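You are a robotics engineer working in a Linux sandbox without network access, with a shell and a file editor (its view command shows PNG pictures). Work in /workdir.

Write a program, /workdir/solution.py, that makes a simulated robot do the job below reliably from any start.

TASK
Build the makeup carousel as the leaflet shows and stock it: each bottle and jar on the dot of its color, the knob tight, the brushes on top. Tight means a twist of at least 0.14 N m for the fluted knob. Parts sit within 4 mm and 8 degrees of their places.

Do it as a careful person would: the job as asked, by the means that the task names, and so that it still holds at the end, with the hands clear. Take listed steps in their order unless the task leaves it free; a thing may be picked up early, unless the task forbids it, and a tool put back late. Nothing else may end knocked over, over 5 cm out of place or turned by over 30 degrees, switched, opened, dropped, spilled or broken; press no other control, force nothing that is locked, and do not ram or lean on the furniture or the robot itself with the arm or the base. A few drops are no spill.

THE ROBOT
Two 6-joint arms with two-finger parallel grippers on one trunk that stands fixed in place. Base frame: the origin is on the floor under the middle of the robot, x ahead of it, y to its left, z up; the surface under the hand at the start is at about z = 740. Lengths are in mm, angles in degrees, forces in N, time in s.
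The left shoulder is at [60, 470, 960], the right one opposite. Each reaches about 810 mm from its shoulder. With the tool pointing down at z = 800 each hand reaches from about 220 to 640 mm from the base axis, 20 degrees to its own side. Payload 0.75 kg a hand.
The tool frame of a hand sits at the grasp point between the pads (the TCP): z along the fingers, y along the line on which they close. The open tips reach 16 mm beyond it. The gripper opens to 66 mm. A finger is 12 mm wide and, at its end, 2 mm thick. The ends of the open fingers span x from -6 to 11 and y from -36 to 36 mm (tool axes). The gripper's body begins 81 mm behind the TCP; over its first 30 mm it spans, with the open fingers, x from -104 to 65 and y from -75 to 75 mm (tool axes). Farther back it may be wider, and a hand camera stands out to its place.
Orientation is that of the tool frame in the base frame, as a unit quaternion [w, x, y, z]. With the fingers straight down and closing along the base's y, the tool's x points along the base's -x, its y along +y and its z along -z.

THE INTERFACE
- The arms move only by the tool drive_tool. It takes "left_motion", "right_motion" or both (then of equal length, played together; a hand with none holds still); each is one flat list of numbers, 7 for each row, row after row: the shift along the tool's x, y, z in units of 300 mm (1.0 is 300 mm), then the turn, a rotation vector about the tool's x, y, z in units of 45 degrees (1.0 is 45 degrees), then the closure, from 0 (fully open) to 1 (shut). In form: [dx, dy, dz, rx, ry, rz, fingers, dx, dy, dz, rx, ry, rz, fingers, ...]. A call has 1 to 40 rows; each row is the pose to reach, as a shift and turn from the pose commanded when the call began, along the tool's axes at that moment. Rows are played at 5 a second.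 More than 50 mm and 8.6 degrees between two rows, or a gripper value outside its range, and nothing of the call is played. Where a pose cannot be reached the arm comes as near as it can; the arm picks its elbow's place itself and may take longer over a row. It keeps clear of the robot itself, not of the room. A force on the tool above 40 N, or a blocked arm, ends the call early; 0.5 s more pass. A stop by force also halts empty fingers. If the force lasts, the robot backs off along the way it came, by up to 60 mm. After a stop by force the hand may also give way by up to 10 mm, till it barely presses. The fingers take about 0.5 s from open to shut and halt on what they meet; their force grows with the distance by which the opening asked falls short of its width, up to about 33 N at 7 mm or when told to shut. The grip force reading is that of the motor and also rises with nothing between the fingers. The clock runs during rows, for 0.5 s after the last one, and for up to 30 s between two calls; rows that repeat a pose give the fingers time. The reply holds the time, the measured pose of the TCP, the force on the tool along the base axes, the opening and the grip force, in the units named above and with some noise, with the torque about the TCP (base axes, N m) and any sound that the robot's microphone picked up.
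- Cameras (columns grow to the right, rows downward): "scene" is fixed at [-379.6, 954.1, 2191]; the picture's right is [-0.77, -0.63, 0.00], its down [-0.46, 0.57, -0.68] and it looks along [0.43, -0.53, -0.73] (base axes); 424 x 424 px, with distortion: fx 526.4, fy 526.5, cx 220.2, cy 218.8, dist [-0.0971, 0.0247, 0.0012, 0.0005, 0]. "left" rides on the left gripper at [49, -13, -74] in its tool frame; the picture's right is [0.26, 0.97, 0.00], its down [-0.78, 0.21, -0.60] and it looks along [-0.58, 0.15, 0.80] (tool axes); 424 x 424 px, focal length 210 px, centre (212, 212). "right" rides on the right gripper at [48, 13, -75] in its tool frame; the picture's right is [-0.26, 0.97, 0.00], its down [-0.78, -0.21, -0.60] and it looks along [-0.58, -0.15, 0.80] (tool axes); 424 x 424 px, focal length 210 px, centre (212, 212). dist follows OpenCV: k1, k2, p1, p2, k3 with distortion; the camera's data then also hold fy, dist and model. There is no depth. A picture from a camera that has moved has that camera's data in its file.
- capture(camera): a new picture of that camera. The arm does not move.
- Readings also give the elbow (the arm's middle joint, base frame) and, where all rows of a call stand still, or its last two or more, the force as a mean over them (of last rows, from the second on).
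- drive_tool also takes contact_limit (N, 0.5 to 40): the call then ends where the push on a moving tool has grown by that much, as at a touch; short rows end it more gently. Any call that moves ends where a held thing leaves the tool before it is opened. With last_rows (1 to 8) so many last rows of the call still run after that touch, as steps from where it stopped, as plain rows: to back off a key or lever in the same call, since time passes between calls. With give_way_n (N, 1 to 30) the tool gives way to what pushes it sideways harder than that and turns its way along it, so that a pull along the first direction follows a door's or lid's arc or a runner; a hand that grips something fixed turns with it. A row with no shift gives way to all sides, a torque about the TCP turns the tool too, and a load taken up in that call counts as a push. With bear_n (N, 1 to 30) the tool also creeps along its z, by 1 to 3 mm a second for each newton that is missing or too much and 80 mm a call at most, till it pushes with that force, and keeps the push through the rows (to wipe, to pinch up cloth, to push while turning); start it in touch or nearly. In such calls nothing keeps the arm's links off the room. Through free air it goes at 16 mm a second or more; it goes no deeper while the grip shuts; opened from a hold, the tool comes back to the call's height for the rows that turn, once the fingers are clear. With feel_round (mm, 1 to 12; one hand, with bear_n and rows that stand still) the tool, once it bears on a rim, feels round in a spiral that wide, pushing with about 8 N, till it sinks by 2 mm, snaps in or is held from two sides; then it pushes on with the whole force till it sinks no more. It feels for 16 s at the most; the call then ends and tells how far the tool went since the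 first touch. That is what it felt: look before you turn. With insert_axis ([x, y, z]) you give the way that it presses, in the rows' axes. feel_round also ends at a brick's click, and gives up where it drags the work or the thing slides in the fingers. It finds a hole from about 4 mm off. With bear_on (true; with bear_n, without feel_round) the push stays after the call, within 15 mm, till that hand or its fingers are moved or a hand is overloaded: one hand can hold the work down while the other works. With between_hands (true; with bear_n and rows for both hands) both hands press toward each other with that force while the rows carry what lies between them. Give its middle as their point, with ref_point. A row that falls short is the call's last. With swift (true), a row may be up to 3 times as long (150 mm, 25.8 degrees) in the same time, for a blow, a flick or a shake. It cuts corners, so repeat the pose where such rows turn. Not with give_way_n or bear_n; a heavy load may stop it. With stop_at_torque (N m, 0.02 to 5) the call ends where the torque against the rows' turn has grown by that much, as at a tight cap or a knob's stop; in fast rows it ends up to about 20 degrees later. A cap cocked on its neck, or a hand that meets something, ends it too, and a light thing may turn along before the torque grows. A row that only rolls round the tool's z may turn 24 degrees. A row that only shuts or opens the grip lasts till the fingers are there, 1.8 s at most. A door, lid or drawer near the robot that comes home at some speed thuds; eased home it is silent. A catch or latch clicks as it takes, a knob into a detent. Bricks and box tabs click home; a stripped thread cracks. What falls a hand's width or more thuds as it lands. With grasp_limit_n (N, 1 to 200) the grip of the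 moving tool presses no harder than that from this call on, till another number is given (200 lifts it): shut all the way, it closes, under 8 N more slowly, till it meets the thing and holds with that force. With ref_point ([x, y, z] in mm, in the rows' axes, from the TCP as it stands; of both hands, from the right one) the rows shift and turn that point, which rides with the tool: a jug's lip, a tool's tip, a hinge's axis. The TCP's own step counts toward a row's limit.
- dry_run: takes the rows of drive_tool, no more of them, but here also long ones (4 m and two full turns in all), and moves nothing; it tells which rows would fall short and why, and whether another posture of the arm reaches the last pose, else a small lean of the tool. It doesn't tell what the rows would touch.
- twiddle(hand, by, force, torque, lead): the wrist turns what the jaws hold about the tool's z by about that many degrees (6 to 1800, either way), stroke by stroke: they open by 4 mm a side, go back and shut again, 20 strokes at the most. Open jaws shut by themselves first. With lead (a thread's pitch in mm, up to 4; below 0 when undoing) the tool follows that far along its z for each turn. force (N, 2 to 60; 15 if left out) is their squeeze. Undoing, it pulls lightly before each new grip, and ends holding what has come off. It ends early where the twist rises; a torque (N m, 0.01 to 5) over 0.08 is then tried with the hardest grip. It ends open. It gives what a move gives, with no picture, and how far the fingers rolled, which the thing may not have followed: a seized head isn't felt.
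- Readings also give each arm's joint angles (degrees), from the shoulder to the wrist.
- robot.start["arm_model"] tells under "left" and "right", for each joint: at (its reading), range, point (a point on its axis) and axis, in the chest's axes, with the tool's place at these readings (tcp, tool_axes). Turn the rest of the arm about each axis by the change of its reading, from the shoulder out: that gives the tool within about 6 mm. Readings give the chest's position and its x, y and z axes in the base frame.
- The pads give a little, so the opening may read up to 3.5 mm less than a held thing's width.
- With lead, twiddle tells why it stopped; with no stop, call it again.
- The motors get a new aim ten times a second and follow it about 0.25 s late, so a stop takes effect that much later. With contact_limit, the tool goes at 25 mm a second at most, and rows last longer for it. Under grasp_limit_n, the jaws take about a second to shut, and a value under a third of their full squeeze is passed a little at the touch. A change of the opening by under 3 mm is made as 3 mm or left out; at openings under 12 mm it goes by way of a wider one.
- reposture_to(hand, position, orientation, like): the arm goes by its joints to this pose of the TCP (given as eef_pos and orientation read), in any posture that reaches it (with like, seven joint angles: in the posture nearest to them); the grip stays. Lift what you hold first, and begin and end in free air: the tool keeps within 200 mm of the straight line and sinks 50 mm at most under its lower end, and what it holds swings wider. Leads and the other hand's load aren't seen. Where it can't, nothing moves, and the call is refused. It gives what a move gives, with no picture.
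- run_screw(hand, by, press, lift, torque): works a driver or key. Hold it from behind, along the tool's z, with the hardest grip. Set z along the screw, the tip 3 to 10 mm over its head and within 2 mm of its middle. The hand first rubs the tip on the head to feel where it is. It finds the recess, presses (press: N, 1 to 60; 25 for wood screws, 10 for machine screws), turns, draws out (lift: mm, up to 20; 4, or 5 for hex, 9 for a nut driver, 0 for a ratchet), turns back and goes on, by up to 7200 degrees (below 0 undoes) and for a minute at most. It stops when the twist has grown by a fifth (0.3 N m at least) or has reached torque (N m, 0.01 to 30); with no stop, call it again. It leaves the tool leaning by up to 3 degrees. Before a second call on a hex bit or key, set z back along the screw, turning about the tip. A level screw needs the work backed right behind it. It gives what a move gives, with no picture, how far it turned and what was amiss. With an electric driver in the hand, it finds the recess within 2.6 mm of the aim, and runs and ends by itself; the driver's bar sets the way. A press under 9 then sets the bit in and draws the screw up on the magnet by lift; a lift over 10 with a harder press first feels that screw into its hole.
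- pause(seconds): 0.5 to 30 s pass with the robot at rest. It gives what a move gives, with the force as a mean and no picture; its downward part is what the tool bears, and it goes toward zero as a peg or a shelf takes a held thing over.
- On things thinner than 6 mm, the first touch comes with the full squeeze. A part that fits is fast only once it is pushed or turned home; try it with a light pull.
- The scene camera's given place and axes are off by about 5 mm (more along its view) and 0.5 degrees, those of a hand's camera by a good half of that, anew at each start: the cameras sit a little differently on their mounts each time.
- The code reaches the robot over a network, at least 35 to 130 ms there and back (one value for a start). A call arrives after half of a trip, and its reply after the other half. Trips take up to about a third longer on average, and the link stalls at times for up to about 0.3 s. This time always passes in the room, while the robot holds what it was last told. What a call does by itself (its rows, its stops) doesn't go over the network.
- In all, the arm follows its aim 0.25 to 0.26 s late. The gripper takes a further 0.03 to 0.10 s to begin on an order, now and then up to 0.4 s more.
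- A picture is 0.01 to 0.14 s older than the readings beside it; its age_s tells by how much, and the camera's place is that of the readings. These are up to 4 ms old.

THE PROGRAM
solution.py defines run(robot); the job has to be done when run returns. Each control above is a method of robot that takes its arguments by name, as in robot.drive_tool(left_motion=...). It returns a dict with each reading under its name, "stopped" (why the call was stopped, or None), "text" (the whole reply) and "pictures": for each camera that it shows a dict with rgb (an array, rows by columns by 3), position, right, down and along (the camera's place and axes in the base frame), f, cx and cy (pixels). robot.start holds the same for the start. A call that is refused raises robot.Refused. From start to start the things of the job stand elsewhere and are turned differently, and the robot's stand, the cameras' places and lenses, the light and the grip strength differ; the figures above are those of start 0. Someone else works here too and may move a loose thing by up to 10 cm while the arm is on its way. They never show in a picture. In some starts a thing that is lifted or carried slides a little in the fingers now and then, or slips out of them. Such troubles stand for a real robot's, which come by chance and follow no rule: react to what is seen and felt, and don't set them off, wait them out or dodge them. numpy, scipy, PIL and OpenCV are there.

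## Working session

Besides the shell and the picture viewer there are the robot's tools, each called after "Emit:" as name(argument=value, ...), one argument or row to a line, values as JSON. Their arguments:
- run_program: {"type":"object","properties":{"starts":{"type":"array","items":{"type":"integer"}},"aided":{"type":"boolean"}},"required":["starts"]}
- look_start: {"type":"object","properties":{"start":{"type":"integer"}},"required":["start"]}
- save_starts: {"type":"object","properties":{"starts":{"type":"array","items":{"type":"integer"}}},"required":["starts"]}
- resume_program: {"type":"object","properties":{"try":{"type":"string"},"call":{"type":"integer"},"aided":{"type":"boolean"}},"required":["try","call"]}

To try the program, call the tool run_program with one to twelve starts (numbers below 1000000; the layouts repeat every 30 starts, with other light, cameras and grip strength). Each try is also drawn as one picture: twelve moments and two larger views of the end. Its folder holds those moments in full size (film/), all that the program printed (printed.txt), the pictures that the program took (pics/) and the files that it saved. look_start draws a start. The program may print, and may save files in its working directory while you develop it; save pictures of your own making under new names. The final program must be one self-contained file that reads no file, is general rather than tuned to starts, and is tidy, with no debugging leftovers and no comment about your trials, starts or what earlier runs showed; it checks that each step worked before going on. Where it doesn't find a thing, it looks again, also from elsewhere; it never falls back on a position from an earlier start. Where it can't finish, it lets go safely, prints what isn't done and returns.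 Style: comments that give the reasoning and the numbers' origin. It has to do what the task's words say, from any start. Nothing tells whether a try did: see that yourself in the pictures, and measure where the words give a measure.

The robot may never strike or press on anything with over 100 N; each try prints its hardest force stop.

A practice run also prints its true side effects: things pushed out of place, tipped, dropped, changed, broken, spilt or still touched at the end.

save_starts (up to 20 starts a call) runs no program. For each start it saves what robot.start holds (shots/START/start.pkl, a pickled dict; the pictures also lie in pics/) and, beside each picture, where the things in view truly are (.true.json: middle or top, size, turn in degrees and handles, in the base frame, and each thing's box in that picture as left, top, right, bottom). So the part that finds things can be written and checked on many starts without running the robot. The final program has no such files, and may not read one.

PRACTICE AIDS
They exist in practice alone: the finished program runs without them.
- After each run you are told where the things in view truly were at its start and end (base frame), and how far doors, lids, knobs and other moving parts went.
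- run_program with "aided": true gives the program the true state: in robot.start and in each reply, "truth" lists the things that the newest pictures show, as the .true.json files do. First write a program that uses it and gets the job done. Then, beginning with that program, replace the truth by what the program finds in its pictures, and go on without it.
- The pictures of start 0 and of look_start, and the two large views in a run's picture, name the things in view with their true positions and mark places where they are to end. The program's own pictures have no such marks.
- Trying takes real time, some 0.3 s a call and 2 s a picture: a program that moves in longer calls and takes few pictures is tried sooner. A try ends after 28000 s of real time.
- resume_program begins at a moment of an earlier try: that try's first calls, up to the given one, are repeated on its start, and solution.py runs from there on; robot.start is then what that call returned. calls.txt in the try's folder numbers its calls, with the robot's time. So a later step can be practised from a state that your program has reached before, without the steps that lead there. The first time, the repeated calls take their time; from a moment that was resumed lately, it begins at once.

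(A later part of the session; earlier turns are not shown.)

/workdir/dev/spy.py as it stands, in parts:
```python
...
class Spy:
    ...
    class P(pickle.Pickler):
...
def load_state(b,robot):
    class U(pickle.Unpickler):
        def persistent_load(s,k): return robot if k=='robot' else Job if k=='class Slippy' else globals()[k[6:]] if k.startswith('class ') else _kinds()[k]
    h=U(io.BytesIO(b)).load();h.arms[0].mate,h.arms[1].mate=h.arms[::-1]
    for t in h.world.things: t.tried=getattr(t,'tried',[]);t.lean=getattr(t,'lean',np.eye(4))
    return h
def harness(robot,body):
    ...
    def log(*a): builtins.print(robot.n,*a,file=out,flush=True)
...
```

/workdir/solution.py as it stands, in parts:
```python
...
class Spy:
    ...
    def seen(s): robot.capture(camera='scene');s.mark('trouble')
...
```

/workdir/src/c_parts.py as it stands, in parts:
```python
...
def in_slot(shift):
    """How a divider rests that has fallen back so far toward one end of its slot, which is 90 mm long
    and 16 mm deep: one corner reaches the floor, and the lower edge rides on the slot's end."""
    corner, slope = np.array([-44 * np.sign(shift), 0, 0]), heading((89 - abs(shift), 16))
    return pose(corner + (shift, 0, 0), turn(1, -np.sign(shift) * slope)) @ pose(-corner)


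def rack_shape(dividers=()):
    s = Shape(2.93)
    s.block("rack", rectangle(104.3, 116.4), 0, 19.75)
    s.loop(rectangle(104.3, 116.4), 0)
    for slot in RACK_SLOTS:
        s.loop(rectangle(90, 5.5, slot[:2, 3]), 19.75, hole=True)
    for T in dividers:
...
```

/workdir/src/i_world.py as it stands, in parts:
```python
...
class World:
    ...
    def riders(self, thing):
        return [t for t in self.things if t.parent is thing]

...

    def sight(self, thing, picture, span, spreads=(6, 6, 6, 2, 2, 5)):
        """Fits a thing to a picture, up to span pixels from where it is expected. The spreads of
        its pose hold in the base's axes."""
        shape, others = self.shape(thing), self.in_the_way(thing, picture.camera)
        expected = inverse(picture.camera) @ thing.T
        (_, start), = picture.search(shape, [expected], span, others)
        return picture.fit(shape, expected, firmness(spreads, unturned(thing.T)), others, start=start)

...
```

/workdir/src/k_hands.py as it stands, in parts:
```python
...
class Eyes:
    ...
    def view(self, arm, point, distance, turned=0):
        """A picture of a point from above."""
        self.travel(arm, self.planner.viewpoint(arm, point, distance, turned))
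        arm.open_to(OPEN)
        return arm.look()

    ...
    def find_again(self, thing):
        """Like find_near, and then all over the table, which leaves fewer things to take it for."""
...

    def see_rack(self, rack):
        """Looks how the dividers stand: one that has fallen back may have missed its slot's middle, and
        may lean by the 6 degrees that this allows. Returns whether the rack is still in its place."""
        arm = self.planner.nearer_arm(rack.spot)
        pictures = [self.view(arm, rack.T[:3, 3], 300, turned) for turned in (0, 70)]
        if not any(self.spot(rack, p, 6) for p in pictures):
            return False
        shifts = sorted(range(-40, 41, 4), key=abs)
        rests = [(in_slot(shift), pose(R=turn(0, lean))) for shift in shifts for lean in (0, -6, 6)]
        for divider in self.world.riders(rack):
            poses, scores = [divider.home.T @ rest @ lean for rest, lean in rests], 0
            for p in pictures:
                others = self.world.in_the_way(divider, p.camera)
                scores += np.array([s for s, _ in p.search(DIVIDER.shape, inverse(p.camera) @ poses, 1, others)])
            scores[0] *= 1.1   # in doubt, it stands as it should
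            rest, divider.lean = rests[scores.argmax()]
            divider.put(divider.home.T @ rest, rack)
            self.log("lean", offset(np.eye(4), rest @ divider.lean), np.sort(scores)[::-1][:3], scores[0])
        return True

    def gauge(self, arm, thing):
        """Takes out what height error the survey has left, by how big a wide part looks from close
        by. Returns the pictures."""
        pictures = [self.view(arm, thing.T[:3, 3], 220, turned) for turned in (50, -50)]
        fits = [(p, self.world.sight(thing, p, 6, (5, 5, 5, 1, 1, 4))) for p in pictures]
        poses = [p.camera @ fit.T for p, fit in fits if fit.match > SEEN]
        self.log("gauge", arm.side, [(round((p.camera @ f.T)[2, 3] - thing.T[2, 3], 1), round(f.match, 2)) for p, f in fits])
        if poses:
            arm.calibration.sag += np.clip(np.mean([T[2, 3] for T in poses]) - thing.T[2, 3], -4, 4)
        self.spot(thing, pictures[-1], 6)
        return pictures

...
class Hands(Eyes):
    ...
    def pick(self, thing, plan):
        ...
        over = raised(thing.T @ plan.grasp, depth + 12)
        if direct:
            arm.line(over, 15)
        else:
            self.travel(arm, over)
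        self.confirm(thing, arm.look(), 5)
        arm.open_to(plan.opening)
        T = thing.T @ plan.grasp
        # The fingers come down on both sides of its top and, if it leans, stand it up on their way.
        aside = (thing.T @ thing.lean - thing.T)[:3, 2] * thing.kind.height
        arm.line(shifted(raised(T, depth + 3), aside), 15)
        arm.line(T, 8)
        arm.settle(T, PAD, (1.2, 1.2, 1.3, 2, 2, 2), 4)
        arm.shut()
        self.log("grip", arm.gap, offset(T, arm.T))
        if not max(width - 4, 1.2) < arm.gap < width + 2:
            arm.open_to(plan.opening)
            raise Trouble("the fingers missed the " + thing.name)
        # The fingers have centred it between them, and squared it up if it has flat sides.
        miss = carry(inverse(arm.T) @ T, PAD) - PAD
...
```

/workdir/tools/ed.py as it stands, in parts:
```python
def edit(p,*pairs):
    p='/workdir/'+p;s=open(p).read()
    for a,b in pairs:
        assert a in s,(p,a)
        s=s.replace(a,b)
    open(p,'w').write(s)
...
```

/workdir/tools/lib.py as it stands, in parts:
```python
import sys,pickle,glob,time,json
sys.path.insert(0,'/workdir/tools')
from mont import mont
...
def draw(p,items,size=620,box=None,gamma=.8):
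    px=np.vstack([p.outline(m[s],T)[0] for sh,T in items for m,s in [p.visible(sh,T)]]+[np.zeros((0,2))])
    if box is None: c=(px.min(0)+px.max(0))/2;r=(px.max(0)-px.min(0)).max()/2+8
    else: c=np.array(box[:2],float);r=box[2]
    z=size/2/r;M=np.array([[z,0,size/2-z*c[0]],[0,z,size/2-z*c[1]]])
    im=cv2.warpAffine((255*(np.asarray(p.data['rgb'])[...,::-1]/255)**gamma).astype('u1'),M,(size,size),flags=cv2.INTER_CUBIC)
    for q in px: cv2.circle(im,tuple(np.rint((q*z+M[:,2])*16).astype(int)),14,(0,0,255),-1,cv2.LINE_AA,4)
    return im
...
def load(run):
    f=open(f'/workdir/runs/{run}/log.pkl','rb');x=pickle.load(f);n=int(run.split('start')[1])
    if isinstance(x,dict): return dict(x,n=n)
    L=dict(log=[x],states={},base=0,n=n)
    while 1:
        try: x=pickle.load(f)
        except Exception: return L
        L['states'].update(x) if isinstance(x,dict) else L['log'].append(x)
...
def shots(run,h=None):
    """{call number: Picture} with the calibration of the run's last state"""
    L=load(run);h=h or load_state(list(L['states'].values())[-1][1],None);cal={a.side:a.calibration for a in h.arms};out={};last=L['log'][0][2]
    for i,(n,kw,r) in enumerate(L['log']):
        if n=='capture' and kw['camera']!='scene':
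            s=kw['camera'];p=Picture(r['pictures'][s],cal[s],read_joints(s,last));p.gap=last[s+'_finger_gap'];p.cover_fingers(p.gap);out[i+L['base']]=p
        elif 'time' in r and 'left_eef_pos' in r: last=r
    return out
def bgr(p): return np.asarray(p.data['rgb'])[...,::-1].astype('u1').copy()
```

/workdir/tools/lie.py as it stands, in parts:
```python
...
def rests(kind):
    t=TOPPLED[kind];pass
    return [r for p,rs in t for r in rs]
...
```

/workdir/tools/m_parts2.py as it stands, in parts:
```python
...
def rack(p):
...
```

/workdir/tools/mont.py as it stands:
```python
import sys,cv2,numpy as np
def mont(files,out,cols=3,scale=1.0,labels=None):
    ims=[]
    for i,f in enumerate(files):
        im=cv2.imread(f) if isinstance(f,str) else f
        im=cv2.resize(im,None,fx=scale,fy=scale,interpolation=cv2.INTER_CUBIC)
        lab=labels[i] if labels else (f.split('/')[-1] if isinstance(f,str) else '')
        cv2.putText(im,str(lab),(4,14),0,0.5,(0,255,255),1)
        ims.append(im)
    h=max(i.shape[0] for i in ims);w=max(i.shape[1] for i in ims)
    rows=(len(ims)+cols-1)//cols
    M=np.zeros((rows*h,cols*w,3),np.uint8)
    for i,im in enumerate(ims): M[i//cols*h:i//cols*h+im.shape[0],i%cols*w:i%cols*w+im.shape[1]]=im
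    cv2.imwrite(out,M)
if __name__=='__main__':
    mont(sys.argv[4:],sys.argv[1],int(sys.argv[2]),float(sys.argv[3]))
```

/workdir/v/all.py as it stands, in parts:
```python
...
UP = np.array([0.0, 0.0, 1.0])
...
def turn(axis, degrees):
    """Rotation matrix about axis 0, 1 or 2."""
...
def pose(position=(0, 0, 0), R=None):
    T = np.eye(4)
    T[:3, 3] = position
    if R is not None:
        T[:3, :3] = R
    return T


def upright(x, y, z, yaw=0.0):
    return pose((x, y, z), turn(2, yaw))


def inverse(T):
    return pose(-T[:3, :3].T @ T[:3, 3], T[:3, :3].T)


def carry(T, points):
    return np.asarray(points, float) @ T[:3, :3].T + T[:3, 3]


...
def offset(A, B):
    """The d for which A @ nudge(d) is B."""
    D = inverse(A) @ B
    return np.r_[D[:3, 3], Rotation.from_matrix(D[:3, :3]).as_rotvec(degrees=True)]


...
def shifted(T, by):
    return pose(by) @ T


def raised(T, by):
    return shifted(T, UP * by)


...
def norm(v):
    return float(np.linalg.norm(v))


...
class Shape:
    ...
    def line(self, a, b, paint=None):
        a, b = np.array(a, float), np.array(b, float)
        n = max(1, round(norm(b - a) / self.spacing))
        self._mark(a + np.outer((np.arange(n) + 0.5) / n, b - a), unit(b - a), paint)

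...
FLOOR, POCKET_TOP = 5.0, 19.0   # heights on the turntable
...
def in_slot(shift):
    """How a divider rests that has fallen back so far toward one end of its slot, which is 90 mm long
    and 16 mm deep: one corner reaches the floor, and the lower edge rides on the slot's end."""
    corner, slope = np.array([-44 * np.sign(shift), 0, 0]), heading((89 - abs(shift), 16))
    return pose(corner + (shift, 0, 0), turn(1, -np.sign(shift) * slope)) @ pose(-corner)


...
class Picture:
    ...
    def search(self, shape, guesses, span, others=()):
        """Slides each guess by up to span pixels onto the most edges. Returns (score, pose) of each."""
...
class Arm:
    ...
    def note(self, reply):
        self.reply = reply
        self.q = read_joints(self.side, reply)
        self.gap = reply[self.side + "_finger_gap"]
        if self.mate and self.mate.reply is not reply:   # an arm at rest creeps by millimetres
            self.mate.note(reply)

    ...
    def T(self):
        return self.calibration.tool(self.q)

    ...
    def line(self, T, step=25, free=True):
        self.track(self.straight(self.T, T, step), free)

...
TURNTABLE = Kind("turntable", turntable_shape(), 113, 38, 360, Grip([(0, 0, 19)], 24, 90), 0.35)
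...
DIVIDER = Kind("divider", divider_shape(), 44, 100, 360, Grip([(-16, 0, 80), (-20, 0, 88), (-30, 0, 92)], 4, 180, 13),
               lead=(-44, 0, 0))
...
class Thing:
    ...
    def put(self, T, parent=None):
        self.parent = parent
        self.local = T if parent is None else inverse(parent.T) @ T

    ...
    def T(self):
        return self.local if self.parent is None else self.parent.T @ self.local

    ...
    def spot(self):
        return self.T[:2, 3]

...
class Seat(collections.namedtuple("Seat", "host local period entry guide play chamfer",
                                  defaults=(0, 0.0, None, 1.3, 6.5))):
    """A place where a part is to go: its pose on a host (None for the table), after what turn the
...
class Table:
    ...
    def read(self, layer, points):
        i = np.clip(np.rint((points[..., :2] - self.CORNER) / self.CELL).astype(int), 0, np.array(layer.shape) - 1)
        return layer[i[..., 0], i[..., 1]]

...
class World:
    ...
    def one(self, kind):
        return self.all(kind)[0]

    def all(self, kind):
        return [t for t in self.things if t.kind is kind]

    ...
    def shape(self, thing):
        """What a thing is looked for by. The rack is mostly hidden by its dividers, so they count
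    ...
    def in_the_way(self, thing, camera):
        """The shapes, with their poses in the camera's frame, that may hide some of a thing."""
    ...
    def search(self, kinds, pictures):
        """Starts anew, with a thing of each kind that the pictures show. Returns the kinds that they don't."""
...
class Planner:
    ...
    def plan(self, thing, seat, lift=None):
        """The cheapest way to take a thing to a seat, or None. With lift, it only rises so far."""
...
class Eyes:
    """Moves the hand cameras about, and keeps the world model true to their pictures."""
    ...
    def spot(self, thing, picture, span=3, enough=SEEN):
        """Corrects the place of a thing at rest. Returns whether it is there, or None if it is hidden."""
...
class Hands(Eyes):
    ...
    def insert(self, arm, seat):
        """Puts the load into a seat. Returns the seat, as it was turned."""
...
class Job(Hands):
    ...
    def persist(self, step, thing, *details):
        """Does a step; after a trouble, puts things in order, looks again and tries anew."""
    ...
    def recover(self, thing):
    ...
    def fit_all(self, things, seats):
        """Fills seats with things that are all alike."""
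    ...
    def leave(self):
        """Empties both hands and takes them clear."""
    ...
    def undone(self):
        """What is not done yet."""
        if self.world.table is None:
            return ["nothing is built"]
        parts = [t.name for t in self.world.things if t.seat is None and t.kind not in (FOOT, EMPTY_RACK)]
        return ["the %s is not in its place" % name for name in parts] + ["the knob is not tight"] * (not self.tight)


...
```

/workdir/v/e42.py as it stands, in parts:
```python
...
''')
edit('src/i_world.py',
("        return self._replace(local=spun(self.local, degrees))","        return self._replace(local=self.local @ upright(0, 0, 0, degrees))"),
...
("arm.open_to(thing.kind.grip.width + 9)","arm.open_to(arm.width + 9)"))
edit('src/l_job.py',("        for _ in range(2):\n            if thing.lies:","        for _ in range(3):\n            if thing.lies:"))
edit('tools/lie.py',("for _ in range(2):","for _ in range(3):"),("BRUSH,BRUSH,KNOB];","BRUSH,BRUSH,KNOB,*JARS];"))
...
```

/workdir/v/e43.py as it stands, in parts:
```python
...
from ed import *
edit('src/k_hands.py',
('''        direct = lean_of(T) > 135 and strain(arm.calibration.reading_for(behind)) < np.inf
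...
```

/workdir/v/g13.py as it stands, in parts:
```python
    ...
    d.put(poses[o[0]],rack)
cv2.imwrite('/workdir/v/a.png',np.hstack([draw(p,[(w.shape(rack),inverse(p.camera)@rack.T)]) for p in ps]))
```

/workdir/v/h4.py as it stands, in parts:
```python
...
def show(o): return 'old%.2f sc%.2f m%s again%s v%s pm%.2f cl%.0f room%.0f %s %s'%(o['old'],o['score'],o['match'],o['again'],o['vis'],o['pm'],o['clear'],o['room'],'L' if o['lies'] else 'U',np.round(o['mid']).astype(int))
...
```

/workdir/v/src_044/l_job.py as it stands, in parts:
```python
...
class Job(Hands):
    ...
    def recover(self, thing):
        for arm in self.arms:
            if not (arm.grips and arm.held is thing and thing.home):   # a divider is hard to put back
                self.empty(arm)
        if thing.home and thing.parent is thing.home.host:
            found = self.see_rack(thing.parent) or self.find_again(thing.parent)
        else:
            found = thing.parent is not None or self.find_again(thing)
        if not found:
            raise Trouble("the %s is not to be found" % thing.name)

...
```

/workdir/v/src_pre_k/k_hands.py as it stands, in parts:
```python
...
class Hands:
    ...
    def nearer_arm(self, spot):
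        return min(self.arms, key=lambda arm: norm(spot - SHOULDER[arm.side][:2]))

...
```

```bash
cd /workdir && cat > v/g15.py <<'E'
import sys;sys.path.insert(0,'/workdir/tools')
from lib import *
Eyes.log=lambda s,*a:None
for run in ['046_start127','046_start105','046_start124','046_start128','046_start121','046_start113']:
  L=load(run);P=shots(run);T=open(f'/workdir/runs/{run}/log.txt').read().splitlines()
  for key,(n,b) in L['states'].items():
    i=next((i for i,l in enumerate(T) if 'MARK '+key+' ' in l),None)
    if not key.startswith('trouble') or 'divider slipped' not in T[i-1]: continue
    h=load_state(b,None);arm=h.arms[1];d=arm.held;arm.held=None;rack=d.home.host;d.put(d.home.T,rack)
    ps=[P[k] for k in sorted(P) if k>n][:2];ok=[h.spot(rack,p,6) for p in ps[:1]]
    A=[(in_slot(s),pose(R=turn(0,l))) for s in sorted(range(-40,41,4),key=abs) for l in(0,-6,6)]
    B=[(pose((x,y,16),turn(0,l)),np.eye(4)) for x,y,l in itertools.product(range(-30,31,5),(-8,-4,4,8),range(-21,22,3))]
    out=[]
    for R in(A,B):
        t0=time.time();poses=[d.home.T@r@l for r,l in R];sc=0
        for p in ps: sc=sc+np.array([s for s,_ in p.search(DIVIDER.shape,inverse(p.camera)@poses,1,h.world.in_the_way(d,p.camera))])
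        k=sc.argmax();out+=[round(sc[k],1),offset(d.home.T,poses[k]).round(),carry(poses[k],(0,0,50)).round()]
    print(run,n,ok,*out,round(time.time()-t0,1))
    if run=='046_start127' and n>500:
        d.put(poses[k],rack);tt=h.world.one(TURNTABLE)
        for yaw in range(0,360,90):
            p=h.planner.plan(d,Seat(tt,upright(0,0,0,yaw)@upright(60.5,0,FLOOR),360,100,tt,chamfer=3.5));print(p and (round(p.cost,1),p.grasp[:3,3]))
        cv2.imwrite('/workdir/v/a.png',np.hstack([draw(p,[(h.world.shape(rack),inverse(p.camera)@rack.T)]) for p in ps]))
E
python3 v/g15.py
```

```text
046_start127 447 [True] 21.5 [-23.   0.  11.   6.  14.  -1.] [ 477. -326.  803.] 14.7 [ 30.   8.  16. -15.  -0.   0.] [ 435. -350.  808.] 1.0
046_start127 514 [True] 8.9 [-7.  0.  9.  6. 11. -1.] [ 461. -381.  801.] 23.4 [10. -4. 16. 18.  0. -0.] [ 455. -366.  808.] 0.9
(np.float64(5.1), array([-15.91,   0.  ,  88.14]))
(np.float64(4.3), array([-16.09,   0.  ,  88.14]))
(np.float64(3.3), array([-16.09,   0.  ,  88.14]))
(np.float64(3.5), array([-16.09,   0.  ,  88.14]))
046_start105 533 [True] 22.3 [ 19.  -0.  10.   6. -13.   1.] [ 602. -310.  802.] 16.4 [ 5. -8. 16.  0.  0.  0.] [ 605. -308.  810.] 1.0
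046_start105 612 [True] 21.6 [-19.   0.  10.   6.  13.  -1.] [ 601. -368.  802.] 17.5 [-10.  -4.  16.   6.  -0.  -0.] [ 604. -365.  810.] 0.9
046_start105 683 [True] 6.6 [ 11.   0.   9.   6. -12.   1.] [ 599. -349.  802.] 13.4 [  5.   4.  16. -21.   0.  -0.] [ 611. -325.  807.] 0.8
046_start124 420 [True] 3.1 [ 30.   0.  12.  -0. -16.   0.] [ 639. -461.  804.] 10.9 [10. -8. 16. 15.  0.  0.] [ 640. -439.  808.] 1.0
046_start128 496 [True] 22.8 [ 15.   0.   9.   6. -12.   1.] [ 641. -345.  802.] 16.0 [ 0. -4. 16.  3. -0. -0.] [ 645. -344.  810.] 1.2
046_start128 571 [True] 21.2 [-11.   0.   9.   6.  12.  -1.] [ 650. -401.  802.] 14.9 [-5. -4. 16.  3.  0.  0.] [ 654. -399.  810.] 0.9
046_start128 637 [True] 20.8 [ 15.   0.   9.  -0. -12.  -0.] [ 648. -322.  802.] 13.8 [10.  4. 16.  3.  0.  0.] [ 654. -321.  810.] 1.2
046_start128 702 [True] 22.6 [ 15.   0.   9.   6. -12.   1.] [ 653. -383.  802.] 14.5 [ 0.  4. 16.  9.  0. -0.] [ 648. -382.  809.] 0.9
046_start121 519 [True] 21.7 [ 0.  0.  0.  6.  0. -0.] [ 434. -297.  794.] 20.3 [ 0. -4. 16.  0.  0.  0.] [ 434. -298.  810.] 1.0
046_start121 592 [True] 20.6 [-15.   0.   9.   6.  12.  -1.] [ 460. -248.  802.] 16.3 [ 10.   8.  16. -21.   0.  -0.] [ 435. -271.  807.] 0.9
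046_start121 661 [True] 21.6 [ 19.   0.  10.   6. -13.   1.] [ 471. -233.  802.] 16.6 [ 5.  8. 16. 15. -0.  0.] [ 468. -232.  808.] 1.2
046_start121 730 [True] 22.6 [ 23.  -0.  11.   0. -14.  -0.] [ 453. -281.  803.] 17.5 [10.  4. 16.  6. -0.  0.] [ 452. -282.  810.] 0.7
046_start113 532 [True] 23.1 [ 11.   0.   9.  -6. -12.  -1.] [ 577. -338.  802.] 16.4 [ 0.  4. 16. -6. -0.  0.] [ 577. -342.  810.] 1.2
046_start113 606 [True] 22.7 [-15.   0.   9.   0.  12.  -0.] [ 570. -389.  802.] 14.4 [-5. -4. 16. -3. -0. -0.] [ 571. -387.  810.] 0.9
046_start113 680 [True] 21.7 [0. 0. 0. 6. 0. 0.] [ 585. -311.  794.] 16.3 [-5.  4. 16. 12.  0.  0.] [ 580. -311.  809.] 1.2
046_start113 751 [True] 23.1 [ 0.  0.  0. -6. -0. -0.] [ 573. -356.  794.] 18.7 [ 0.  4. 16. -3. -0.  0.] [ 573. -354.  810.] 0.7
```

View /workdir/v/a.png

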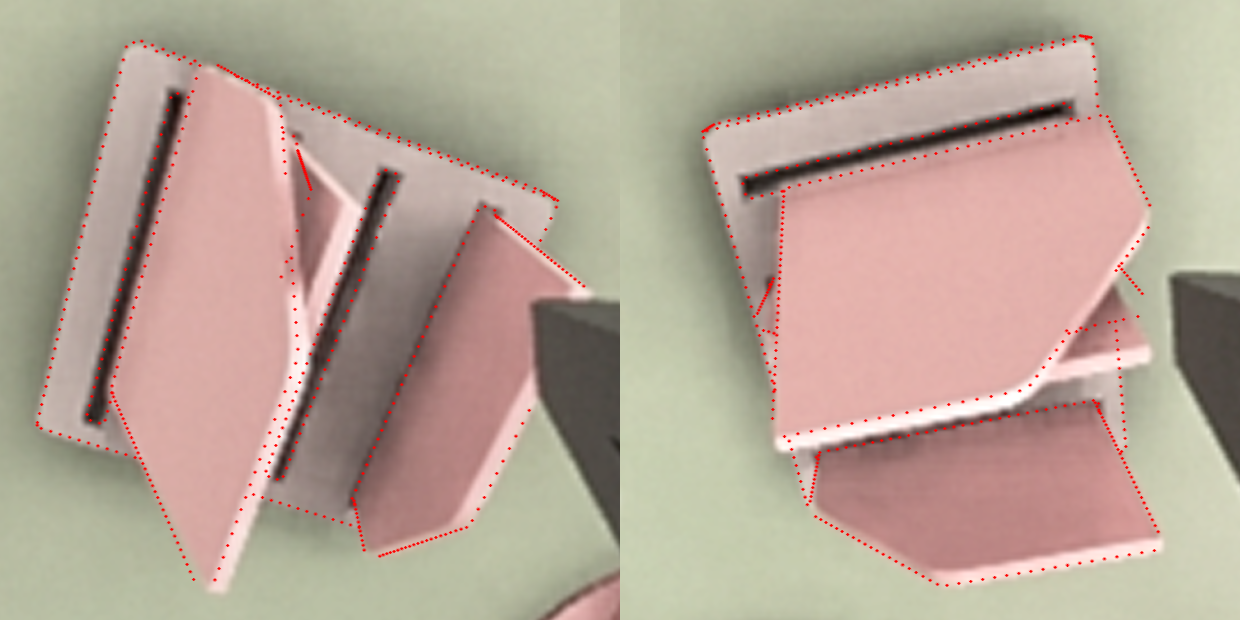

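```bash
cd /workdir && cat > v/e.py <<'E'
import sys,re;sys.path.insert(0,'tools')
from ed import edit
edit('src/c_parts.py',('''    return pose(corner + (shift, 0, 0), turn(1, -np.sign(shift) * slope)) @ pose(-corner)
''','''    return pose(corner + (shift, 0, 0), turn(1, -np.sign(shift) * slope)) @ pose(-corner)


# Where a divider that has fallen back may stand, from its proper place, and how it leans on top of
# that: in its slot, by the 6 degrees that this allows; or beside the slot, against a neighbour.
IN_SLOT = [(in_slot(shift), pose(R=turn(0, lean))) for shift in sorted(range(-40, 41, 4), key=abs) for lean in (0, -6, 6)]
BESIDE_SLOT = [(pose((x, y, 16), turn(0, lean)), np.eye(4))
               for x, y, lean in itertools.product(range(-30, 31, 5), (-8, -4, 4, 8), range(-21, 22, 3))]
'''))
s=open('src/k_hands.py').read();a=s.index('    def see_rack(');b=s.index('    def gauge(')
s=s[:a]+'''    def find_in_rack(self, divider):
        """Looks how a divider stands that may have fallen back. Returns whether it is to be seen."""
        rack = divider.parent
        arm = self.planner.nearer_arm(rack.spot)
        pictures = [self.view(arm, rack.T[:3, 3], 300, turned) for turned in (0, 70)]
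        if not any(self.spot(rack, p, 6) for p in pictures):
            return self.find_again(rack)
        found = self.world.find_rest(divider, pictures, IN_SLOT + BESIDE_SLOT)
        for other in self.world.riders(rack):   # it may have pushed its neighbours over
            if other is not divider:
                self.world.find_rest(other, pictures, IN_SLOT)
        self.log("lean", found, [offset(t.home.T, t.T @ t.lean).round() for t in self.world.riders(rack)])
        return found

'''+s[b:];open('src/k_hands.py','w').write(s)
edit('src/l_job.py',('self.see_rack(thing.parent) or self.find_again(thing.parent)','self.find_in_rack(thing)'))
edit('src/i_world.py',('''    def sight(self, thing''','''    def find_rest(self, divider, pictures, rests):
        """Gives a divider the one of some rests that the pictures show. Returns whether they show any."""
        poses, scores = [divider.home.T @ rest @ lean for rest, lean in rests], 0
        for p in pictures:
            results = p.search(DIVIDER.shape, inverse(p.camera) @ poses, 1, self.in_the_way(divider, p.camera))
            scores += np.array([score for score, _ in results]) / len(pictures)
        scores[0] *= 1.1   # in doubt, it stands as it should
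        if scores.max() < 7.5:   # of 12 at the most; its neighbours' edges alone give up to 7
            return False
        rest, divider.lean = rests[scores.argmax()]
        divider.put(divider.home.T @ rest, divider.parent)
        return True

    def sight(self, thing'''))
E
python3 v/e.py; python3 tools/build.py; awk 'length>120{print FILENAME": "FNR}' solution.py; grep -n "resume\|load_state" dev/*.py | head -5; cat dev/body.py | head -30; grep -n "MARK trouble\|TEST" runs/046_start127/log.txt
```

```text
2648 lines
solution.py: 400
dev/e4.py:5:        h=resume(robot,'016_start7','foot');w=h.world;foot=w.one(FOOT)
dev/e5.py:5:        h=resume(robot,'017_start7','turntable');w=h.world;foot=w.one(FOOT)
dev/e6.py:5:        h=resume(robot,'017_start7','turntable');w=h.world;foot=w.one(FOOT)
dev/e7.py:5:        h=resume(robot,'017_start7','turntable');w=h.world;foot=w.one(FOOT)
dev/e8.py:6:        h=resume(robot,'021_start7','deck1');w=h.world;tt=w.one(TURNTABLE);deck=w.one(DECK);thing=w.one(KNOB)
def run(robot):
    def body(robot):
        arm=Arm(robot,'left');arm.mate=None
        arm.track(swing(arm.q,arm.reading_for(leaning((260,440,1000),0,0))))
        arm.open_to(56)
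        start=chain('left',arm.aim)[0];out=[];rs=np.random.RandomState(0)
        for k in range(700):
            x,y,yaw,tilt=rs.uniform(185,260),rs.uniform(250,640),rs.uniform(-150,150),rs.choice([-24,-12,0,0,10,20,28])
            Ts=[leaning((x,y,z),yaw,tilt) for z in range(940,750,-10)]
            if any(strain(solve_joints('left',T))==np.inf for T in (Ts[0],Ts[-5])): continue
            rows=[np.r_[offset(start,T)/np.repeat((300,45),3),arm.closure] for T in Ts]
            try: text=robot.dry_run(left_motion=np.ravel(rows).tolist())['text']
            except robot.Refused as e: text='REFUSED %s'%e
            out.append((x,y,yaw,tilt,text))
            if len(out)%20==0: pickle.dump(out,open('probe.pkl','wb'))
        pickle.dump(out,open('probe.pkl','wb'));print(len(out),out[0])
    harness(robot,body)
26:126 MARK trouble1 254 40 249
74:219 MARK trouble2 364 46 249
214:440 TEST drop 22 4
216:447 MARK trouble3 681 68 249
260:507 TEST drop -10 4
262:514 MARK trouble4 814 77 249
272:528 MARK trouble5 826 78 249
283:545 MARK trouble6 841 79 249
294:563 MARK trouble7 856 80 249
304:575 MARK trouble8 869 81 249
315:592 MARK trouble9 884 82 249
325:604 MARK trouble10 898 83 249
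```

```bash
cd /workdir && cat > v/e.py <<'E'
import sys,re;sys.path.insert(0,'tools')
from ed import edit
edit('src/c_parts.py',('''IN_SLOT = [(in_slot(shift), pose(R=turn(0, lean))) for shift in sorted(range(-40, 41, 4), key=abs) for lean in (0, -6, 6)]
''','''IN_SLOT = [(in_slot(shift), pose(R=turn(0, lean)))
           for shift, lean in itertools.product(sorted(range(-40, 41, 4), key=abs), (0, -6, 6))]
'''))
E
python3 v/e.py; python3 - <<'E'
import sys;sys.path.insert(0,'/workdir/tools')
from lib import *
import base64,zlib
n,b=load('046_start127')['states']['trouble4'];print(n,len(b))
open('/workdir/dev/res.py','w').write('import base64,zlib\nSTATE=%r\n'%base64.b64encode(zlib.compress(b))+'''
def run(robot):
    def body(robot):
        job=load_state(zlib.decompress(base64.b64decode(STATE)),robot);w=job.world;tt=w.one(TURNTABLE)
        for arm in job.arms: arm.note(arm.reply)
        d=job.arms[1].held
        seats=[Seat(tt,upright(0,0,0,yaw)@upright(60.5,0,FLOOR),360,100,tt,chamfer=3.5) for yaw in range(0,360,90)]
        seats=[s for s in seats if all(norm(s.T[:2,3]-t.spot)>20 for t in w.all(DIVIDER) if t.seat)]
        job.recover(d);s=min(seats,key=lambda s:getattr(job.planner.plan(d,s),'cost',99));job.persist(job.fit,d,s)
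        job.fit_all([t for t in w.all(DIVIDER) if not t.seat],[x for x in seats if x is not s]);job.leave();print(job.undone())
    harness(robot,body)
''')
E
python3 tools/build.py res
```

```text
514 482575
2733 lines
```

Emit:
resume_program(
  try="046_start127",
  call=514,
  aided=true,
)

```text
start 127: the program ran to its end; ended at 1162 s after 112 calls; force stops 0; side effects: none; picture: runs/047_start127/film.png
truly, at the start (base frame, mm): carousel foot middle [425.0, 47.0, 766.0], turned -71.0 degrees; glide ring middle [399.0, -121.0, 746.0], turned -58.0 degrees; big turntable middle [465.0, 392.0, 759.0], turned -164.0 degrees; nail lacquer middle [244.0, -393.0, 777.0], turned 179.0 degrees; nail lacquer middle [373.0, -419.0, 777.0], turned 89.0 degrees; balm jar middle [278.0, -216.0, 760.0], turned -48.0 degrees; balm jar middle [277.0, -53.0, 760.0], turned -126.0 degrees; foundation bottle middle [467.0, -453.0, 781.0], turned -69.0 degrees; foundation bottle middle [572.0, 151.0, 781.0], turned -144.0 degrees; perfume bottle middle [398.0, -243.0, 779.0], turned 176.0 degrees; grooved column middle [254.0, 163.0, 801.0], turned 26.0 degrees; divider middle [468.0, -303.0, 794.0], turned -3.0 degrees; divider middle [467.0, -331.0, 794.0], turned 177.0 degrees; divider middle [465.0, -359.0, 794.0], turned -3.0 degrees; divider middle [464.0, -387.0, 794.0], turned 177.0 degrees; top deck middle [569.0, -159.0, 750.0], turned -7.0 degrees
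truly, at the end (base frame, mm): carousel foot middle [333.0, -25.0, 766.0], turned -72.0 degrees; glide ring middle [333.0, -26.0, 760.0], turned -113.0 degrees; big turntable middle [333.0, -26.0, 785.0], turned 63.0 degrees; nail lacquer middle [414.0, -26.0, 808.0], turned 92.0 degrees; nail lacquer middle [398.0, 22.0, 808.0], turned 55.0 degrees; balm jar middle [334.0, 56.0, 791.0], turned 55.0 degrees; balm jar middle [285.0, 40.0, 791.0], turned -111.0 degrees; foundation bottle middle [252.0, -25.0, 812.0], turned -27.0 degrees; foundation bottle middle [268.0, -73.0, 812.0], turned 152.0 degrees; perfume bottle middle [357.0, -99.0, 810.0], turned 63.0 degrees; grooved column middle [333.0, -26.0, 832.0], turned -27.0 degrees; divider middle [468.0, -303.0, 794.0], turned -3.0 degrees; divider middle [280.0, 2.0, 821.0], turned 153.0 degrees; divider middle [465.0, -354.0, 794.0], turned -3.0 degrees; divider middle [456.0, -366.0, 808.0], turned 177.0 degrees; top deck middle [569.0, -159.0, 750.0], turned -7.0 degrees
97 Try 6 with the divider: the divider is not where it was.
111 Try 7 with the divider: the divider is not where it was.
END Trouble('the divider would not go into its place') ['persist']
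```

```bash
cd /workdir && cut -c1-200 runs/047_start127/log.txt | head -50; ls runs/047_start127/pics | head -20
```

```text
7 spot rack [ 1.38 -0.64  0.1  -0.07] 0.55 0.41
7 spot rack [ 0.98 -0.55  0.02 -0.12] 0.44 0.41
9 spot rack [-0.02  0.9  -0.04  0.17] 0.41 0.43
11 spot rack [ 0.91 -0.78  0.04 -0.18] 0.5 0.41
14 spot rack [ 1.   -0.59  0.06 -0.09] 0.74 0.39
14 plan divider right 3.0 20
16 spot rack [-0.85  0.43  0.03 -0.1 ] 0.33 0.27
16 SAY Try 1 with the divider: the divider is not where it was.
17 MARK trouble1 25 5 149
21 spot rack [-0.03 -0.18  0.07  0.14] 0.52 0.42
21 spot rack [-0.04 -0.29  0.07 -0.05] 0.53 0.41
23 spot rack [ 0.45 -0.17  0.06 -0.03] 0.53 0.42
25 spot rack [-0.14 -0.39  0.04 -0.07] 0.52 0.41
28 spot rack [ 0.05  0.14  0.06 -0.08] 0.75 0.39
28 plan divider right 4.5 0
30 spot rack [ 0.12 -0.18  0.16  0.07] 0.41 0.35
32 spot rack [ 0.3   0.44 -0.03  0.29] 0.31 0.33
32 SAY Try 2 with the divider: the divider is not where it was.
33 MARK trouble2 49 9 149
37 spot rack [ 0.48  0.91 -0.05  0.96] 0.47 0.42
37 spot rack [-0.37 -0.22  0.07 -0.1 ] 0.53 0.41
39 spot rack [-0.38 -0.14  0.08  0.07] 0.56 0.43
41 spot rack [-0.35 -0.01  0.05 -0.08] 0.48 0.41
44 spot rack [-0.38  0.15  0.06 -0.12] 0.74 0.4
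44 plan divider right 7.1 20
46 spot rack [-0.71  0.22  0.07 -0.05] 0.34 0.28
46 SAY Try 3 with the divider: the divider is not where it was.
47 MARK trouble3 72 14 151
51 spot rack [-0.27 -0.26  0.05 -0.39] 0.5 0.42
51 spot rack [ 0.42 -0.52  0.05  0.13] 0.51 0.41
53 spot rack [-0.56 -0.38  0.02 -0.28] 0.53 0.43
55 spot rack [ 0.12 -0.35  0.06 -0.03] 0.46 0.41
58 spot rack [ 0.26 -0.    0.05 -0.02] 0.74 0.39
58 plan divider right 8.6 0
60 spot rack [ 0.14 -0.2   0.18  0.08] 0.39 0.35
62 spot rack [-0.34  0.21  0.17  0.06] 0.36 0.32
67 grip 0.0 [-0.57 -1.63  0.43 -0.07  0.09  0.4 ]
68 SAY Try 4 with the divider: the fingers missed the divider.
69 MARK trouble4 98 18 151
74 spot rack [-0.5   1.36 -0.06  0.17] 0.41 0.42
74 spot rack [ 0.02 -0.64  0.06  0.01] 0.55 0.41
76 spot rack [-0.82 -0.13  0.   -0.32] 0.54 0.43
78 spot rack [ 0.22 -0.44  0.04 -0.05] 0.49 0.41
81 spot rack [ 0.23  0.08  0.05 -0.13] 0.76 0.39
81 plan divider right 10.5 28
83 spot rack [-0.86  0.52 -0.03  0.59] 0.33 0.27
83 SAY Try 5 with the divider: the divider is not where it was.
84 MARK trouble5 120 23 151
88 spot rack [-0.37 -0.68  0.1   0.09] 0.53 0.41
88 spot rack [-0.21 -0.2   0.04  0.12] 0.5 0.41
565_scene.json
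565_scene.png
570_right.json
570_right.png
572_right.json
572_right.png
574_right.json
574_right.png
576_right.json
576_right.png
579_right.json
579_right.png
581_right.json
581_right.png
582_scene.json
582_scene.png
584_right.json
584_right.png
586_right.json
586_right.png
```

```bash
cd /workdir && cat > v/e.py <<'E'
import sys,re;sys.path.insert(0,'tools')
from ed import edit
edit('src/k_hands.py',('''        if not any(self.spot(rack, p, 6) for p in pictures):
            return self.find_again(rack)
        found = self.world.find_rest(''','''        self.spot(rack, pictures[0], 6, 0.45)   # dividers that stand amiss lower its match
        found = self.world.find_rest('''),
('''        return found

    def gauge(''','''        return found if any(self.spot(rack, p, 6) for p in pictures) else self.find_again(rack)

    def gauge('''))
E
python3 v/e.py; python3 tools/build.py res
```

```text
2732 lines
```

Emit:
resume_program(
  try="046_start127",
  call=514,
  aided=true,
)

```text
start 127: the program ran to its end; ended at 1032 s after 61 calls; force stops 1, the hardest at 40 N; side effects: none; picture: runs/048_start127/film.png
truly, at the start (base frame, mm): carousel foot middle [425.0, 47.0, 766.0], turned -71.0 degrees; glide ring middle [399.0, -121.0, 746.0], turned -58.0 degrees; big turntable middle [465.0, 392.0, 759.0], turned -164.0 degrees; nail lacquer middle [244.0, -393.0, 777.0], turned 179.0 degrees; nail lacquer middle [373.0, -419.0, 777.0], turned 89.0 degrees; balm jar middle [278.0, -216.0, 760.0], turned -48.0 degrees; balm jar middle [277.0, -53.0, 760.0], turned -126.0 degrees; foundation bottle middle [467.0, -453.0, 781.0], turned -69.0 degrees; foundation bottle middle [572.0, 151.0, 781.0], turned -144.0 degrees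; perfume bottle middle [398.0, -243.0, 779.0], turned 176.0 degrees; grooved column middle [254.0, 163.0, 801.0], turned 26.0 degrees; divider middle [468.0, -303.0, 794.0], turned -3.0 degrees; divider middle [467.0, -331.0, 794.0], turned 177.0 degrees; divider middle [465.0, -359.0, 794.0], turned -3.0 degrees; divider middle [464.0, -387.0, 794.0], turned 177.0 degrees; top deck middle [569.0, -159.0, 750.0], turned -7.0 degrees
truly, at the end (base frame, mm): big turntable middle [333.0, -26.0, 785.0], turned 63.0 degrees; nail lacquer middle [414.0, -26.0, 808.0], turned 92.0 degrees; nail lacquer middle [398.0, 22.0, 808.0], turned 55.0 degrees; balm jar middle [334.0, 56.0, 791.0], turned 55.0 degrees; balm jar middle [285.0, 40.0, 791.0], turned -111.0 degrees; foundation bottle middle [252.0, -25.0, 812.0], turned -27.0 degrees; foundation bottle middle [268.0, -73.0, 812.0], turned 152.0 degrees; perfume bottle middle [357.0, -99.0, 810.0], turned 63.0 degrees; grooved column middle [333.0, -26.0, 832.0], turned -27.0 degrees; divider middle [469.0, -301.0, 794.0], turned -2.0 degrees; divider middle [280.0, 2.0, 821.0], turned 153.0 degrees; divider middle [467.0, -353.0, 794.0], turned -2.0 degrees; divider middle [469.0, -442.0, 753.0], turned 174.0 degrees; top deck middle [569.0, -159.0, 750.0], turned -7.0 degrees; kabuki brush middle [370.0, 570.0, 775.0], turned 171.0 degrees; kabuki brush middle [389.0, 199.0, 775.0], turned -54.0 degrees
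55 Try 6 with the divider: the divider is not to be found.
60 Try 7 with the divider: the divider is not to be found.
END Trouble('the divider would not go into its place') ['persist']
```

```bash
cd /workdir && cut -c1-260 runs/048_start127/log.txt | head -16; ls runs/048_start127/pics | grep png | head -12; python3 - <<'E'
import sys;sys.path.insert(0,'/workdir/tools')
from lib import *
L=load('048_start127')['log']
for i,(n,kw,r) in enumerate(L[:30]):
    if 'right_eef_pos' in r and i: print(i,n,r['right_eef_pos'],r['right_force'],r['right_finger_gap'],str(r['stopped'])[:80])
E
```

```text
7 spot rack [ 1.39 -0.82  0.08 -0.15] 0.55 0.41
7 lean True [array([10., -4., 16., 18.,  0., -0.]), array([ 0.,  0.,  0., -6., -0., -0.]), array([ 0.,  0.,  0.,  0.,  0., -0.])]
7 spot rack [-0.14  0.39  0.09  0.24] 0.78 0.4
7 plan divider right 3.3 10
10 spot rack [ 0.17  0.23  0.17 -0.6 ] 0.77 0.36
12 spot rack [-0.21 -0.    0.39  0.56] 0.73 0.28
17 SAY Try 1 with the divider: the right hand has come down on something.
18 MARK trouble1 18 2 127
23 spot rack [-1.78 -2.24  0.03  0.47] 0.66 0.41
23 lean False [array([10., -4., 16., 18.,  0., -0.]), array([ 0.,  0.,  0., -6., -0.,  0.]), array([0., 0., 0., 0., 0., 0.])]
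23 spot rack [ 0.01 -0.01  0.03  0.01] 0.65 0.41
23 SAY Try 2 with the divider: the divider is not to be found.
24 MARK trouble2 26 4 130
28 spot rack [0.1  0.31 0.03 0.09] 0.68 0.41
28 lean False [array([10., -4., 16., 18.,  0., -0.]), array([ 0.,  0.,  0., -6., -0., -0.]), array([0., 0., 0., 0., 0., 0.])]
28 spot rack [ 0.21 -0.07  0.06  0.06] 0.73 0.41
566_scene.png
571_right.png
573_right.png
576_right.png
578_right.png
584_scene.png
587_right.png
589_right.png
590_scene.png
592_right.png
594_right.png
595_scene.png
1 drive_tool [475.0, -376.8, 911.1] [-0.5, 0.1, -5.8] 13.0 None
2 drive_tool [475.6, -376.5, 932.0] [0.4, 0.4, -5.1] 13.0 None
3 drive_tool [439.3, -362.9, 948.3] [-8.3, -2.3, -1.0] 13.0 None
4 drive_tool [438.9, -363.0, 948.4] [0.4, 0.0, 0.4] 66.1 None
6 drive_tool [469.9, -378.7, 949.4] [-4.7, -2.1, -0.1] 66.1 None
8 drive_tool [459.8, -334.5, 921.6] [1.6, -0.3, 3.5] 66.1 None
9 drive_tool [458.5, -328.2, 918.8] [-1.9, -1.4, 0.9] 66.1 None
11 drive_tool [473.2, -355.0, 883.6] [2.0, 1.4, 3.9] 66.1 None
13 drive_tool [472.8, -355.4, 882.9] [-1.6, -0.7, 2.7] 17.1 None
14 drive_tool [472.6, -354.4, 873.9] [1.8, 0.2, 3.1] 17.1 None
15 drive_tool [474.3, -359.4, 849.3] [-2.5, -2.3, 14.2] 15.9 None
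16 drive_tool [475.3, -358.6, 848.6] [-11.2, -6.9, 16.2] 15.7 None
17 drive_tool [475.7, -359.3, 848.8] [-0.7, -0.4, 11.6] 15.9 None
19 drive_tool [438.9, -356.9, 947.2] [0.3, 0.7, -4.4] 17.1 None
20 drive_tool [439.0, -356.7, 947.5] [3.6, 1.1, -3.7] 66.1 None
22 drive_tool [468.7, -376.8, 946.0] [-9.4, -3.1, -2.5] 66.1 None
25 drive_tool [438.1, -357.8, 948.5] [9.5, 2.7, -0.3] 66.1 None
27 drive_tool [471.6, -375.5, 948.7] [-0.3, 0.0, 1.7] 66.1 None
```

```bash
cd /workdir && python3 - <<'E'
import sys;sys.path.insert(0,'/workdir/tools')
from lib import *
L=load('048_start127')['log']
for i,(n,kw,r) in enumerate(L):
    if i and (r.get('stopped') or 'force' in str(r.get('text',''))[:60]): print(i,n,r.get('right_eef_pos'),r.get('right_force'),str(r['stopped'])[:120])
for i in (14,15,16,17): print(L[i][2]['text'][:200].replace('\n',' | '))
E
cat > v/e.py <<'E'
import sys,re;sys.path.insert(0,'tools')
from ed import edit
edit('src/k_hands.py',('''        # The fingers come down on both sides of its top and, if it leans, stand it up on their way.
        aside = (thing.T @ thing.lean - thing.T)[:3, 2] * thing.kind.height
        arm.line(shifted(raised(T, depth + 3), aside), 15)
''','''        over = raised(T, depth + 3)
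        if thing.kind is DIVIDER:   # however it leans, the fingers have to straddle its top
            over = over @ pose(carry(inverse(over) @ thing.T @ thing.lean, UP * DIVIDER.height) * (0, 1, 0))
        arm.line(over, 15)
'''))
E
python3 v/e.py; python3 tools/build.py res
```

```text
47 drive_tool [476.8, -351.6, 865.0] [2.9, 0.8, 0.8] stopped in row 2 (right hand): the force on the tool passed its limit at 40 N (the readings are from after the stop); th
time: 954.2 | left_eef_pos: [298.2, 476.1, 1075.5] | left_orientation: [-0.005, 0.011, 1.0, 0.01] | left_force: [-0.6, -0.4, 0.3] | left_torque: [0.0, 0.06, -0.01] | left_finger_gap: 66.1 | left_grip_force: 0.1 | l
time: 956.3 | left_eef_pos: [298.2, 476.1, 1075.6] | left_orientation: [-0.005, 0.011, 1.0, 0.01] | left_force: [1.4, -0.4, 0.0] | left_torque: [-0.06, 0.01, 0.03] | left_finger_gap: 66.1 | left_grip_force: 0.1 | l
time: 957.3 | left_eef_pos: [298.2, 476.1, 1075.6] | left_orientation: [-0.005, 0.011, 1.0, 0.01] | left_force: [0.5, 0.2, 0.6] | left_torque: [0.03, -0.03, 0.01] | left_finger_gap: 66.1 | left_grip_force: 0.0 | le
time: 958.2 | left_eef_pos: [298.2, 476.2, 1075.6] | left_orientation: [-0.005, 0.011, 1.0, 0.01] | left_force: [0.1, 0.2, -0.1] | left_torque: [-0.04, 0.0, -0.04] | left_finger_gap: 66.1 | left_grip_force: 0.0 | l
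2733 lines
```

Emit:
resume_program(
  try="046_start127",
  call=514,
  aided=true,
)

```text
start 127: the program ran to its end; ended at 1175 s after 124 calls; force stops 0; side effects: car divider is still touched; picture: runs/049_start127/film.png
truly, at the start (base frame, mm): carousel foot middle [425.0, 47.0, 766.0], turned -71.0 degrees; glide ring middle [399.0, -121.0, 746.0], turned -58.0 degrees; big turntable middle [465.0, 392.0, 759.0], turned -164.0 degrees; nail lacquer middle [244.0, -393.0, 777.0], turned 179.0 degrees; nail lacquer middle [373.0, -419.0, 777.0], turned 89.0 degrees; balm jar middle [278.0, -216.0, 760.0], turned -48.0 degrees; balm jar middle [277.0, -53.0, 760.0], turned -126.0 degrees; foundation bottle middle [467.0, -453.0, 781.0], turned -69.0 degrees; foundation bottle middle [572.0, 151.0, 781.0], turned -144.0 degrees; perfume bottle middle [398.0, -243.0, 779.0], turned 176.0 degrees; grooved column middle [254.0, 163.0, 801.0], turned 26.0 degrees; divider middle [468.0, -303.0, 794.0], turned -3.0 degrees; divider middle [467.0, -331.0, 794.0], turned 177.0 degrees; divider middle [465.0, -359.0, 794.0], turned -3.0 degrees; divider middle [464.0, -387.0, 794.0], turned 177.0 degrees; top deck middle [569.0, -159.0, 750.0], turned -7.0 degrees
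truly, at the end (base frame, mm): big turntable middle [333.0, -26.0, 785.0], turned 63.0 degrees; nail lacquer middle [414.0, -26.0, 808.0], turned 92.0 degrees; nail lacquer middle [398.0, 22.0, 808.0], turned 55.0 degrees; balm jar middle [334.0, 56.0, 791.0], turned 55.0 degrees; balm jar middle [285.0, 40.0, 791.0], turned -111.0 degrees; foundation bottle middle [252.0, -25.0, 812.0], turned -27.0 degrees; foundation bottle middle [268.0, -73.0, 812.0], turned 152.0 degrees; perfume bottle middle [357.0, -99.0, 810.0], turned 63.0 degrees; grooved column middle [333.0, -26.0, 832.0], turned -27.0 degrees; divider middle [467.0, -319.0, 794.0], turned 0.0 degrees; divider middle [280.0, 2.0, 821.0], turned 153.0 degrees; divider middle [468.0, -374.0, 795.0], turned 0.0 degrees; divider middle [461.0, -380.0, 809.0], turned -178.0 degrees; top deck middle [569.0, -159.0, 750.0], turned -7.0 degrees; kabuki brush middle [370.0, 570.0, 775.0], turned 171.0 degrees; kabuki brush middle [389.0, 199.0, 775.0], turned -54.0 degrees
106 Try 6 with the divider: the fingers missed the divider.
123 Try 7 with the divider: the fingers missed the divider.
END Trouble('the divider would not go into its place') ['persist']
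```

```bash
cd /workdir && cut -c1-230 runs/049_start127/log.txt | head -30; python3 - <<'E'
import sys;sys.path.insert(0,'/workdir/tools')
from lib import *
L=load('049_start127')['log']
for i,(n,kw,r) in enumerate(L[:26]):
    if 'right_eef_pos' in r and i>7: print(i,n,r['right_eef_pos'],r['right_force'],r['right_finger_gap'],str(r['stopped'])[:80])
P=shots('049_start127');ks=sorted(P)[:8];print(ks)
cv2.imwrite('/workdir/v/a.png',np.vstack([np.hstack([bgr(P[k]) for k in ks[i:i+4]]) for i in (0,4)]))
E
```

```text
7 spot rack [ 1.12 -0.63  0.1   0.04] 0.56 0.41
7 lean True [array([10., -4., 16., 18.,  0., -0.]), array([ 0.,  0.,  0., -6., -0.,  0.]), array([0., 0., 0., 0., 0., 0.])]
7 spot rack [-0.05  0.28  0.11  0.06] 0.83 0.4
7 plan divider right 3.3 10
10 spot rack [ 0.    0.11  0.15 -0.56] 0.73 0.36
12 spot rack [ 0.24 -0.05  0.18  0.5 ] 0.69 0.28
17 grip 8.4 [ 1.04  9.02 -3.91 -0.41 -0.65 -0.28]
18 SAY Try 1 with the divider: the fingers missed the divider.
19 MARK trouble1 24 2 128
24 spot rack [-0.01 -0.12  0.06 -0.18] 0.74 0.4
24 lean True [array([10., -4., 16., 21.,  0., -0.]), array([-0.,  0.,  0., -6., -0., -0.]), array([-0.,  0.,  0.,  0.,  0., -0.])]
24 spot rack [ 0.04 -0.02  0.06 -0.03] 0.78 0.37
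24 plan divider right 6.5 28
27 spot rack [ 1.15  0.34  0.19 -0.13] 0.77 0.29
29 spot rack [-1.73  0.06  0.12 -0.27] 0.55 0.22
33 grip 8.7 [ 0.11  6.67 -3.01 -0.63 -0.45  0.61]
34 SAY Try 2 with the divider: the fingers missed the divider.
35 MARK trouble2 47 4 130
41 spot rack [0.4  0.88 0.1  0.48] 0.78 0.38
41 lean True [array([10., -4., 16., 21.,  0., -0.]), array([-0.,  0.,  0., -6., -0.,  0.]), array([ 0.,  0.,  0.,  0.,  0., -0.])]
41 spot rack [0.02 0.01 0.09 0.02] 0.78 0.38
41 plan divider right 9.5 28
44 spot rack [ 1.61  0.65  0.19 -0.25] 0.74 0.29
46 spot rack [-0.89 -0.19  0.14 -0.03] 0.61 0.2
51 grip 10.1 [-0.86  1.38 -2.05  0.07 -0.42  0.94]
52 SAY Try 3 with the divider: the fingers missed the divider.
53 MARK trouble3 71 5 130
59 spot rack [-1.23  2.95  0.08  0.75] 0.81 0.39
59 lean True [array([10., -4., 16., 21.,  0., -0.]), array([ 0.,  0.,  0., -6., -0.,  0.]), array([0., 0., 0., 0., 0., 0.])]
59 spot rack [-0.    0.    0.08  0.  ] 0.81 0.39
8 drive_tool [460.2, -334.2, 922.6] [1.7, -0.1, 4.1] 66.1 None
9 drive_tool [458.8, -328.7, 919.6] [1.2, 0.8, 2.5] 66.1 None
11 drive_tool [473.0, -354.6, 883.0] [1.1, 0.4, 4.3] 66.1 None
13 drive_tool [471.8, -356.2, 881.0] [-0.1, -0.1, 1.9] 17.1 None
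14 drive_tool [474.6, -345.2, 872.7] [-6.6, -4.0, 2.2] 17.1 None
15 drive_tool [471.5, -353.4, 842.5] [1.3, 0.8, 3.4] 17.1 None
16 drive_tool [472.2, -353.8, 842.7] [1.7, 1.2, 0.3] 17.1 None
17 drive_tool [471.2, -344.0, 844.2] [1.3, 4.8, 1.9] 8.4 None
18 drive_tool [470.9, -343.5, 844.1] [-2.9, -1.3, -0.7] 17.1 None
20 drive_tool [437.3, -360.9, 950.0] [0.5, -0.2, -5.3] 17.1 None
21 drive_tool [437.2, -360.6, 950.5] [1.3, 0.8, -5.8] 66.1 None
23 drive_tool [468.2, -377.8, 949.3] [-8.5, -1.9, -1.2] 66.1 None
25 drive_tool [438.1, -337.7, 924.1] [7.0, 5.8, -1.9] 66.1 None
[5, 7, 10, 12, 22, 24, 27, 29]
```

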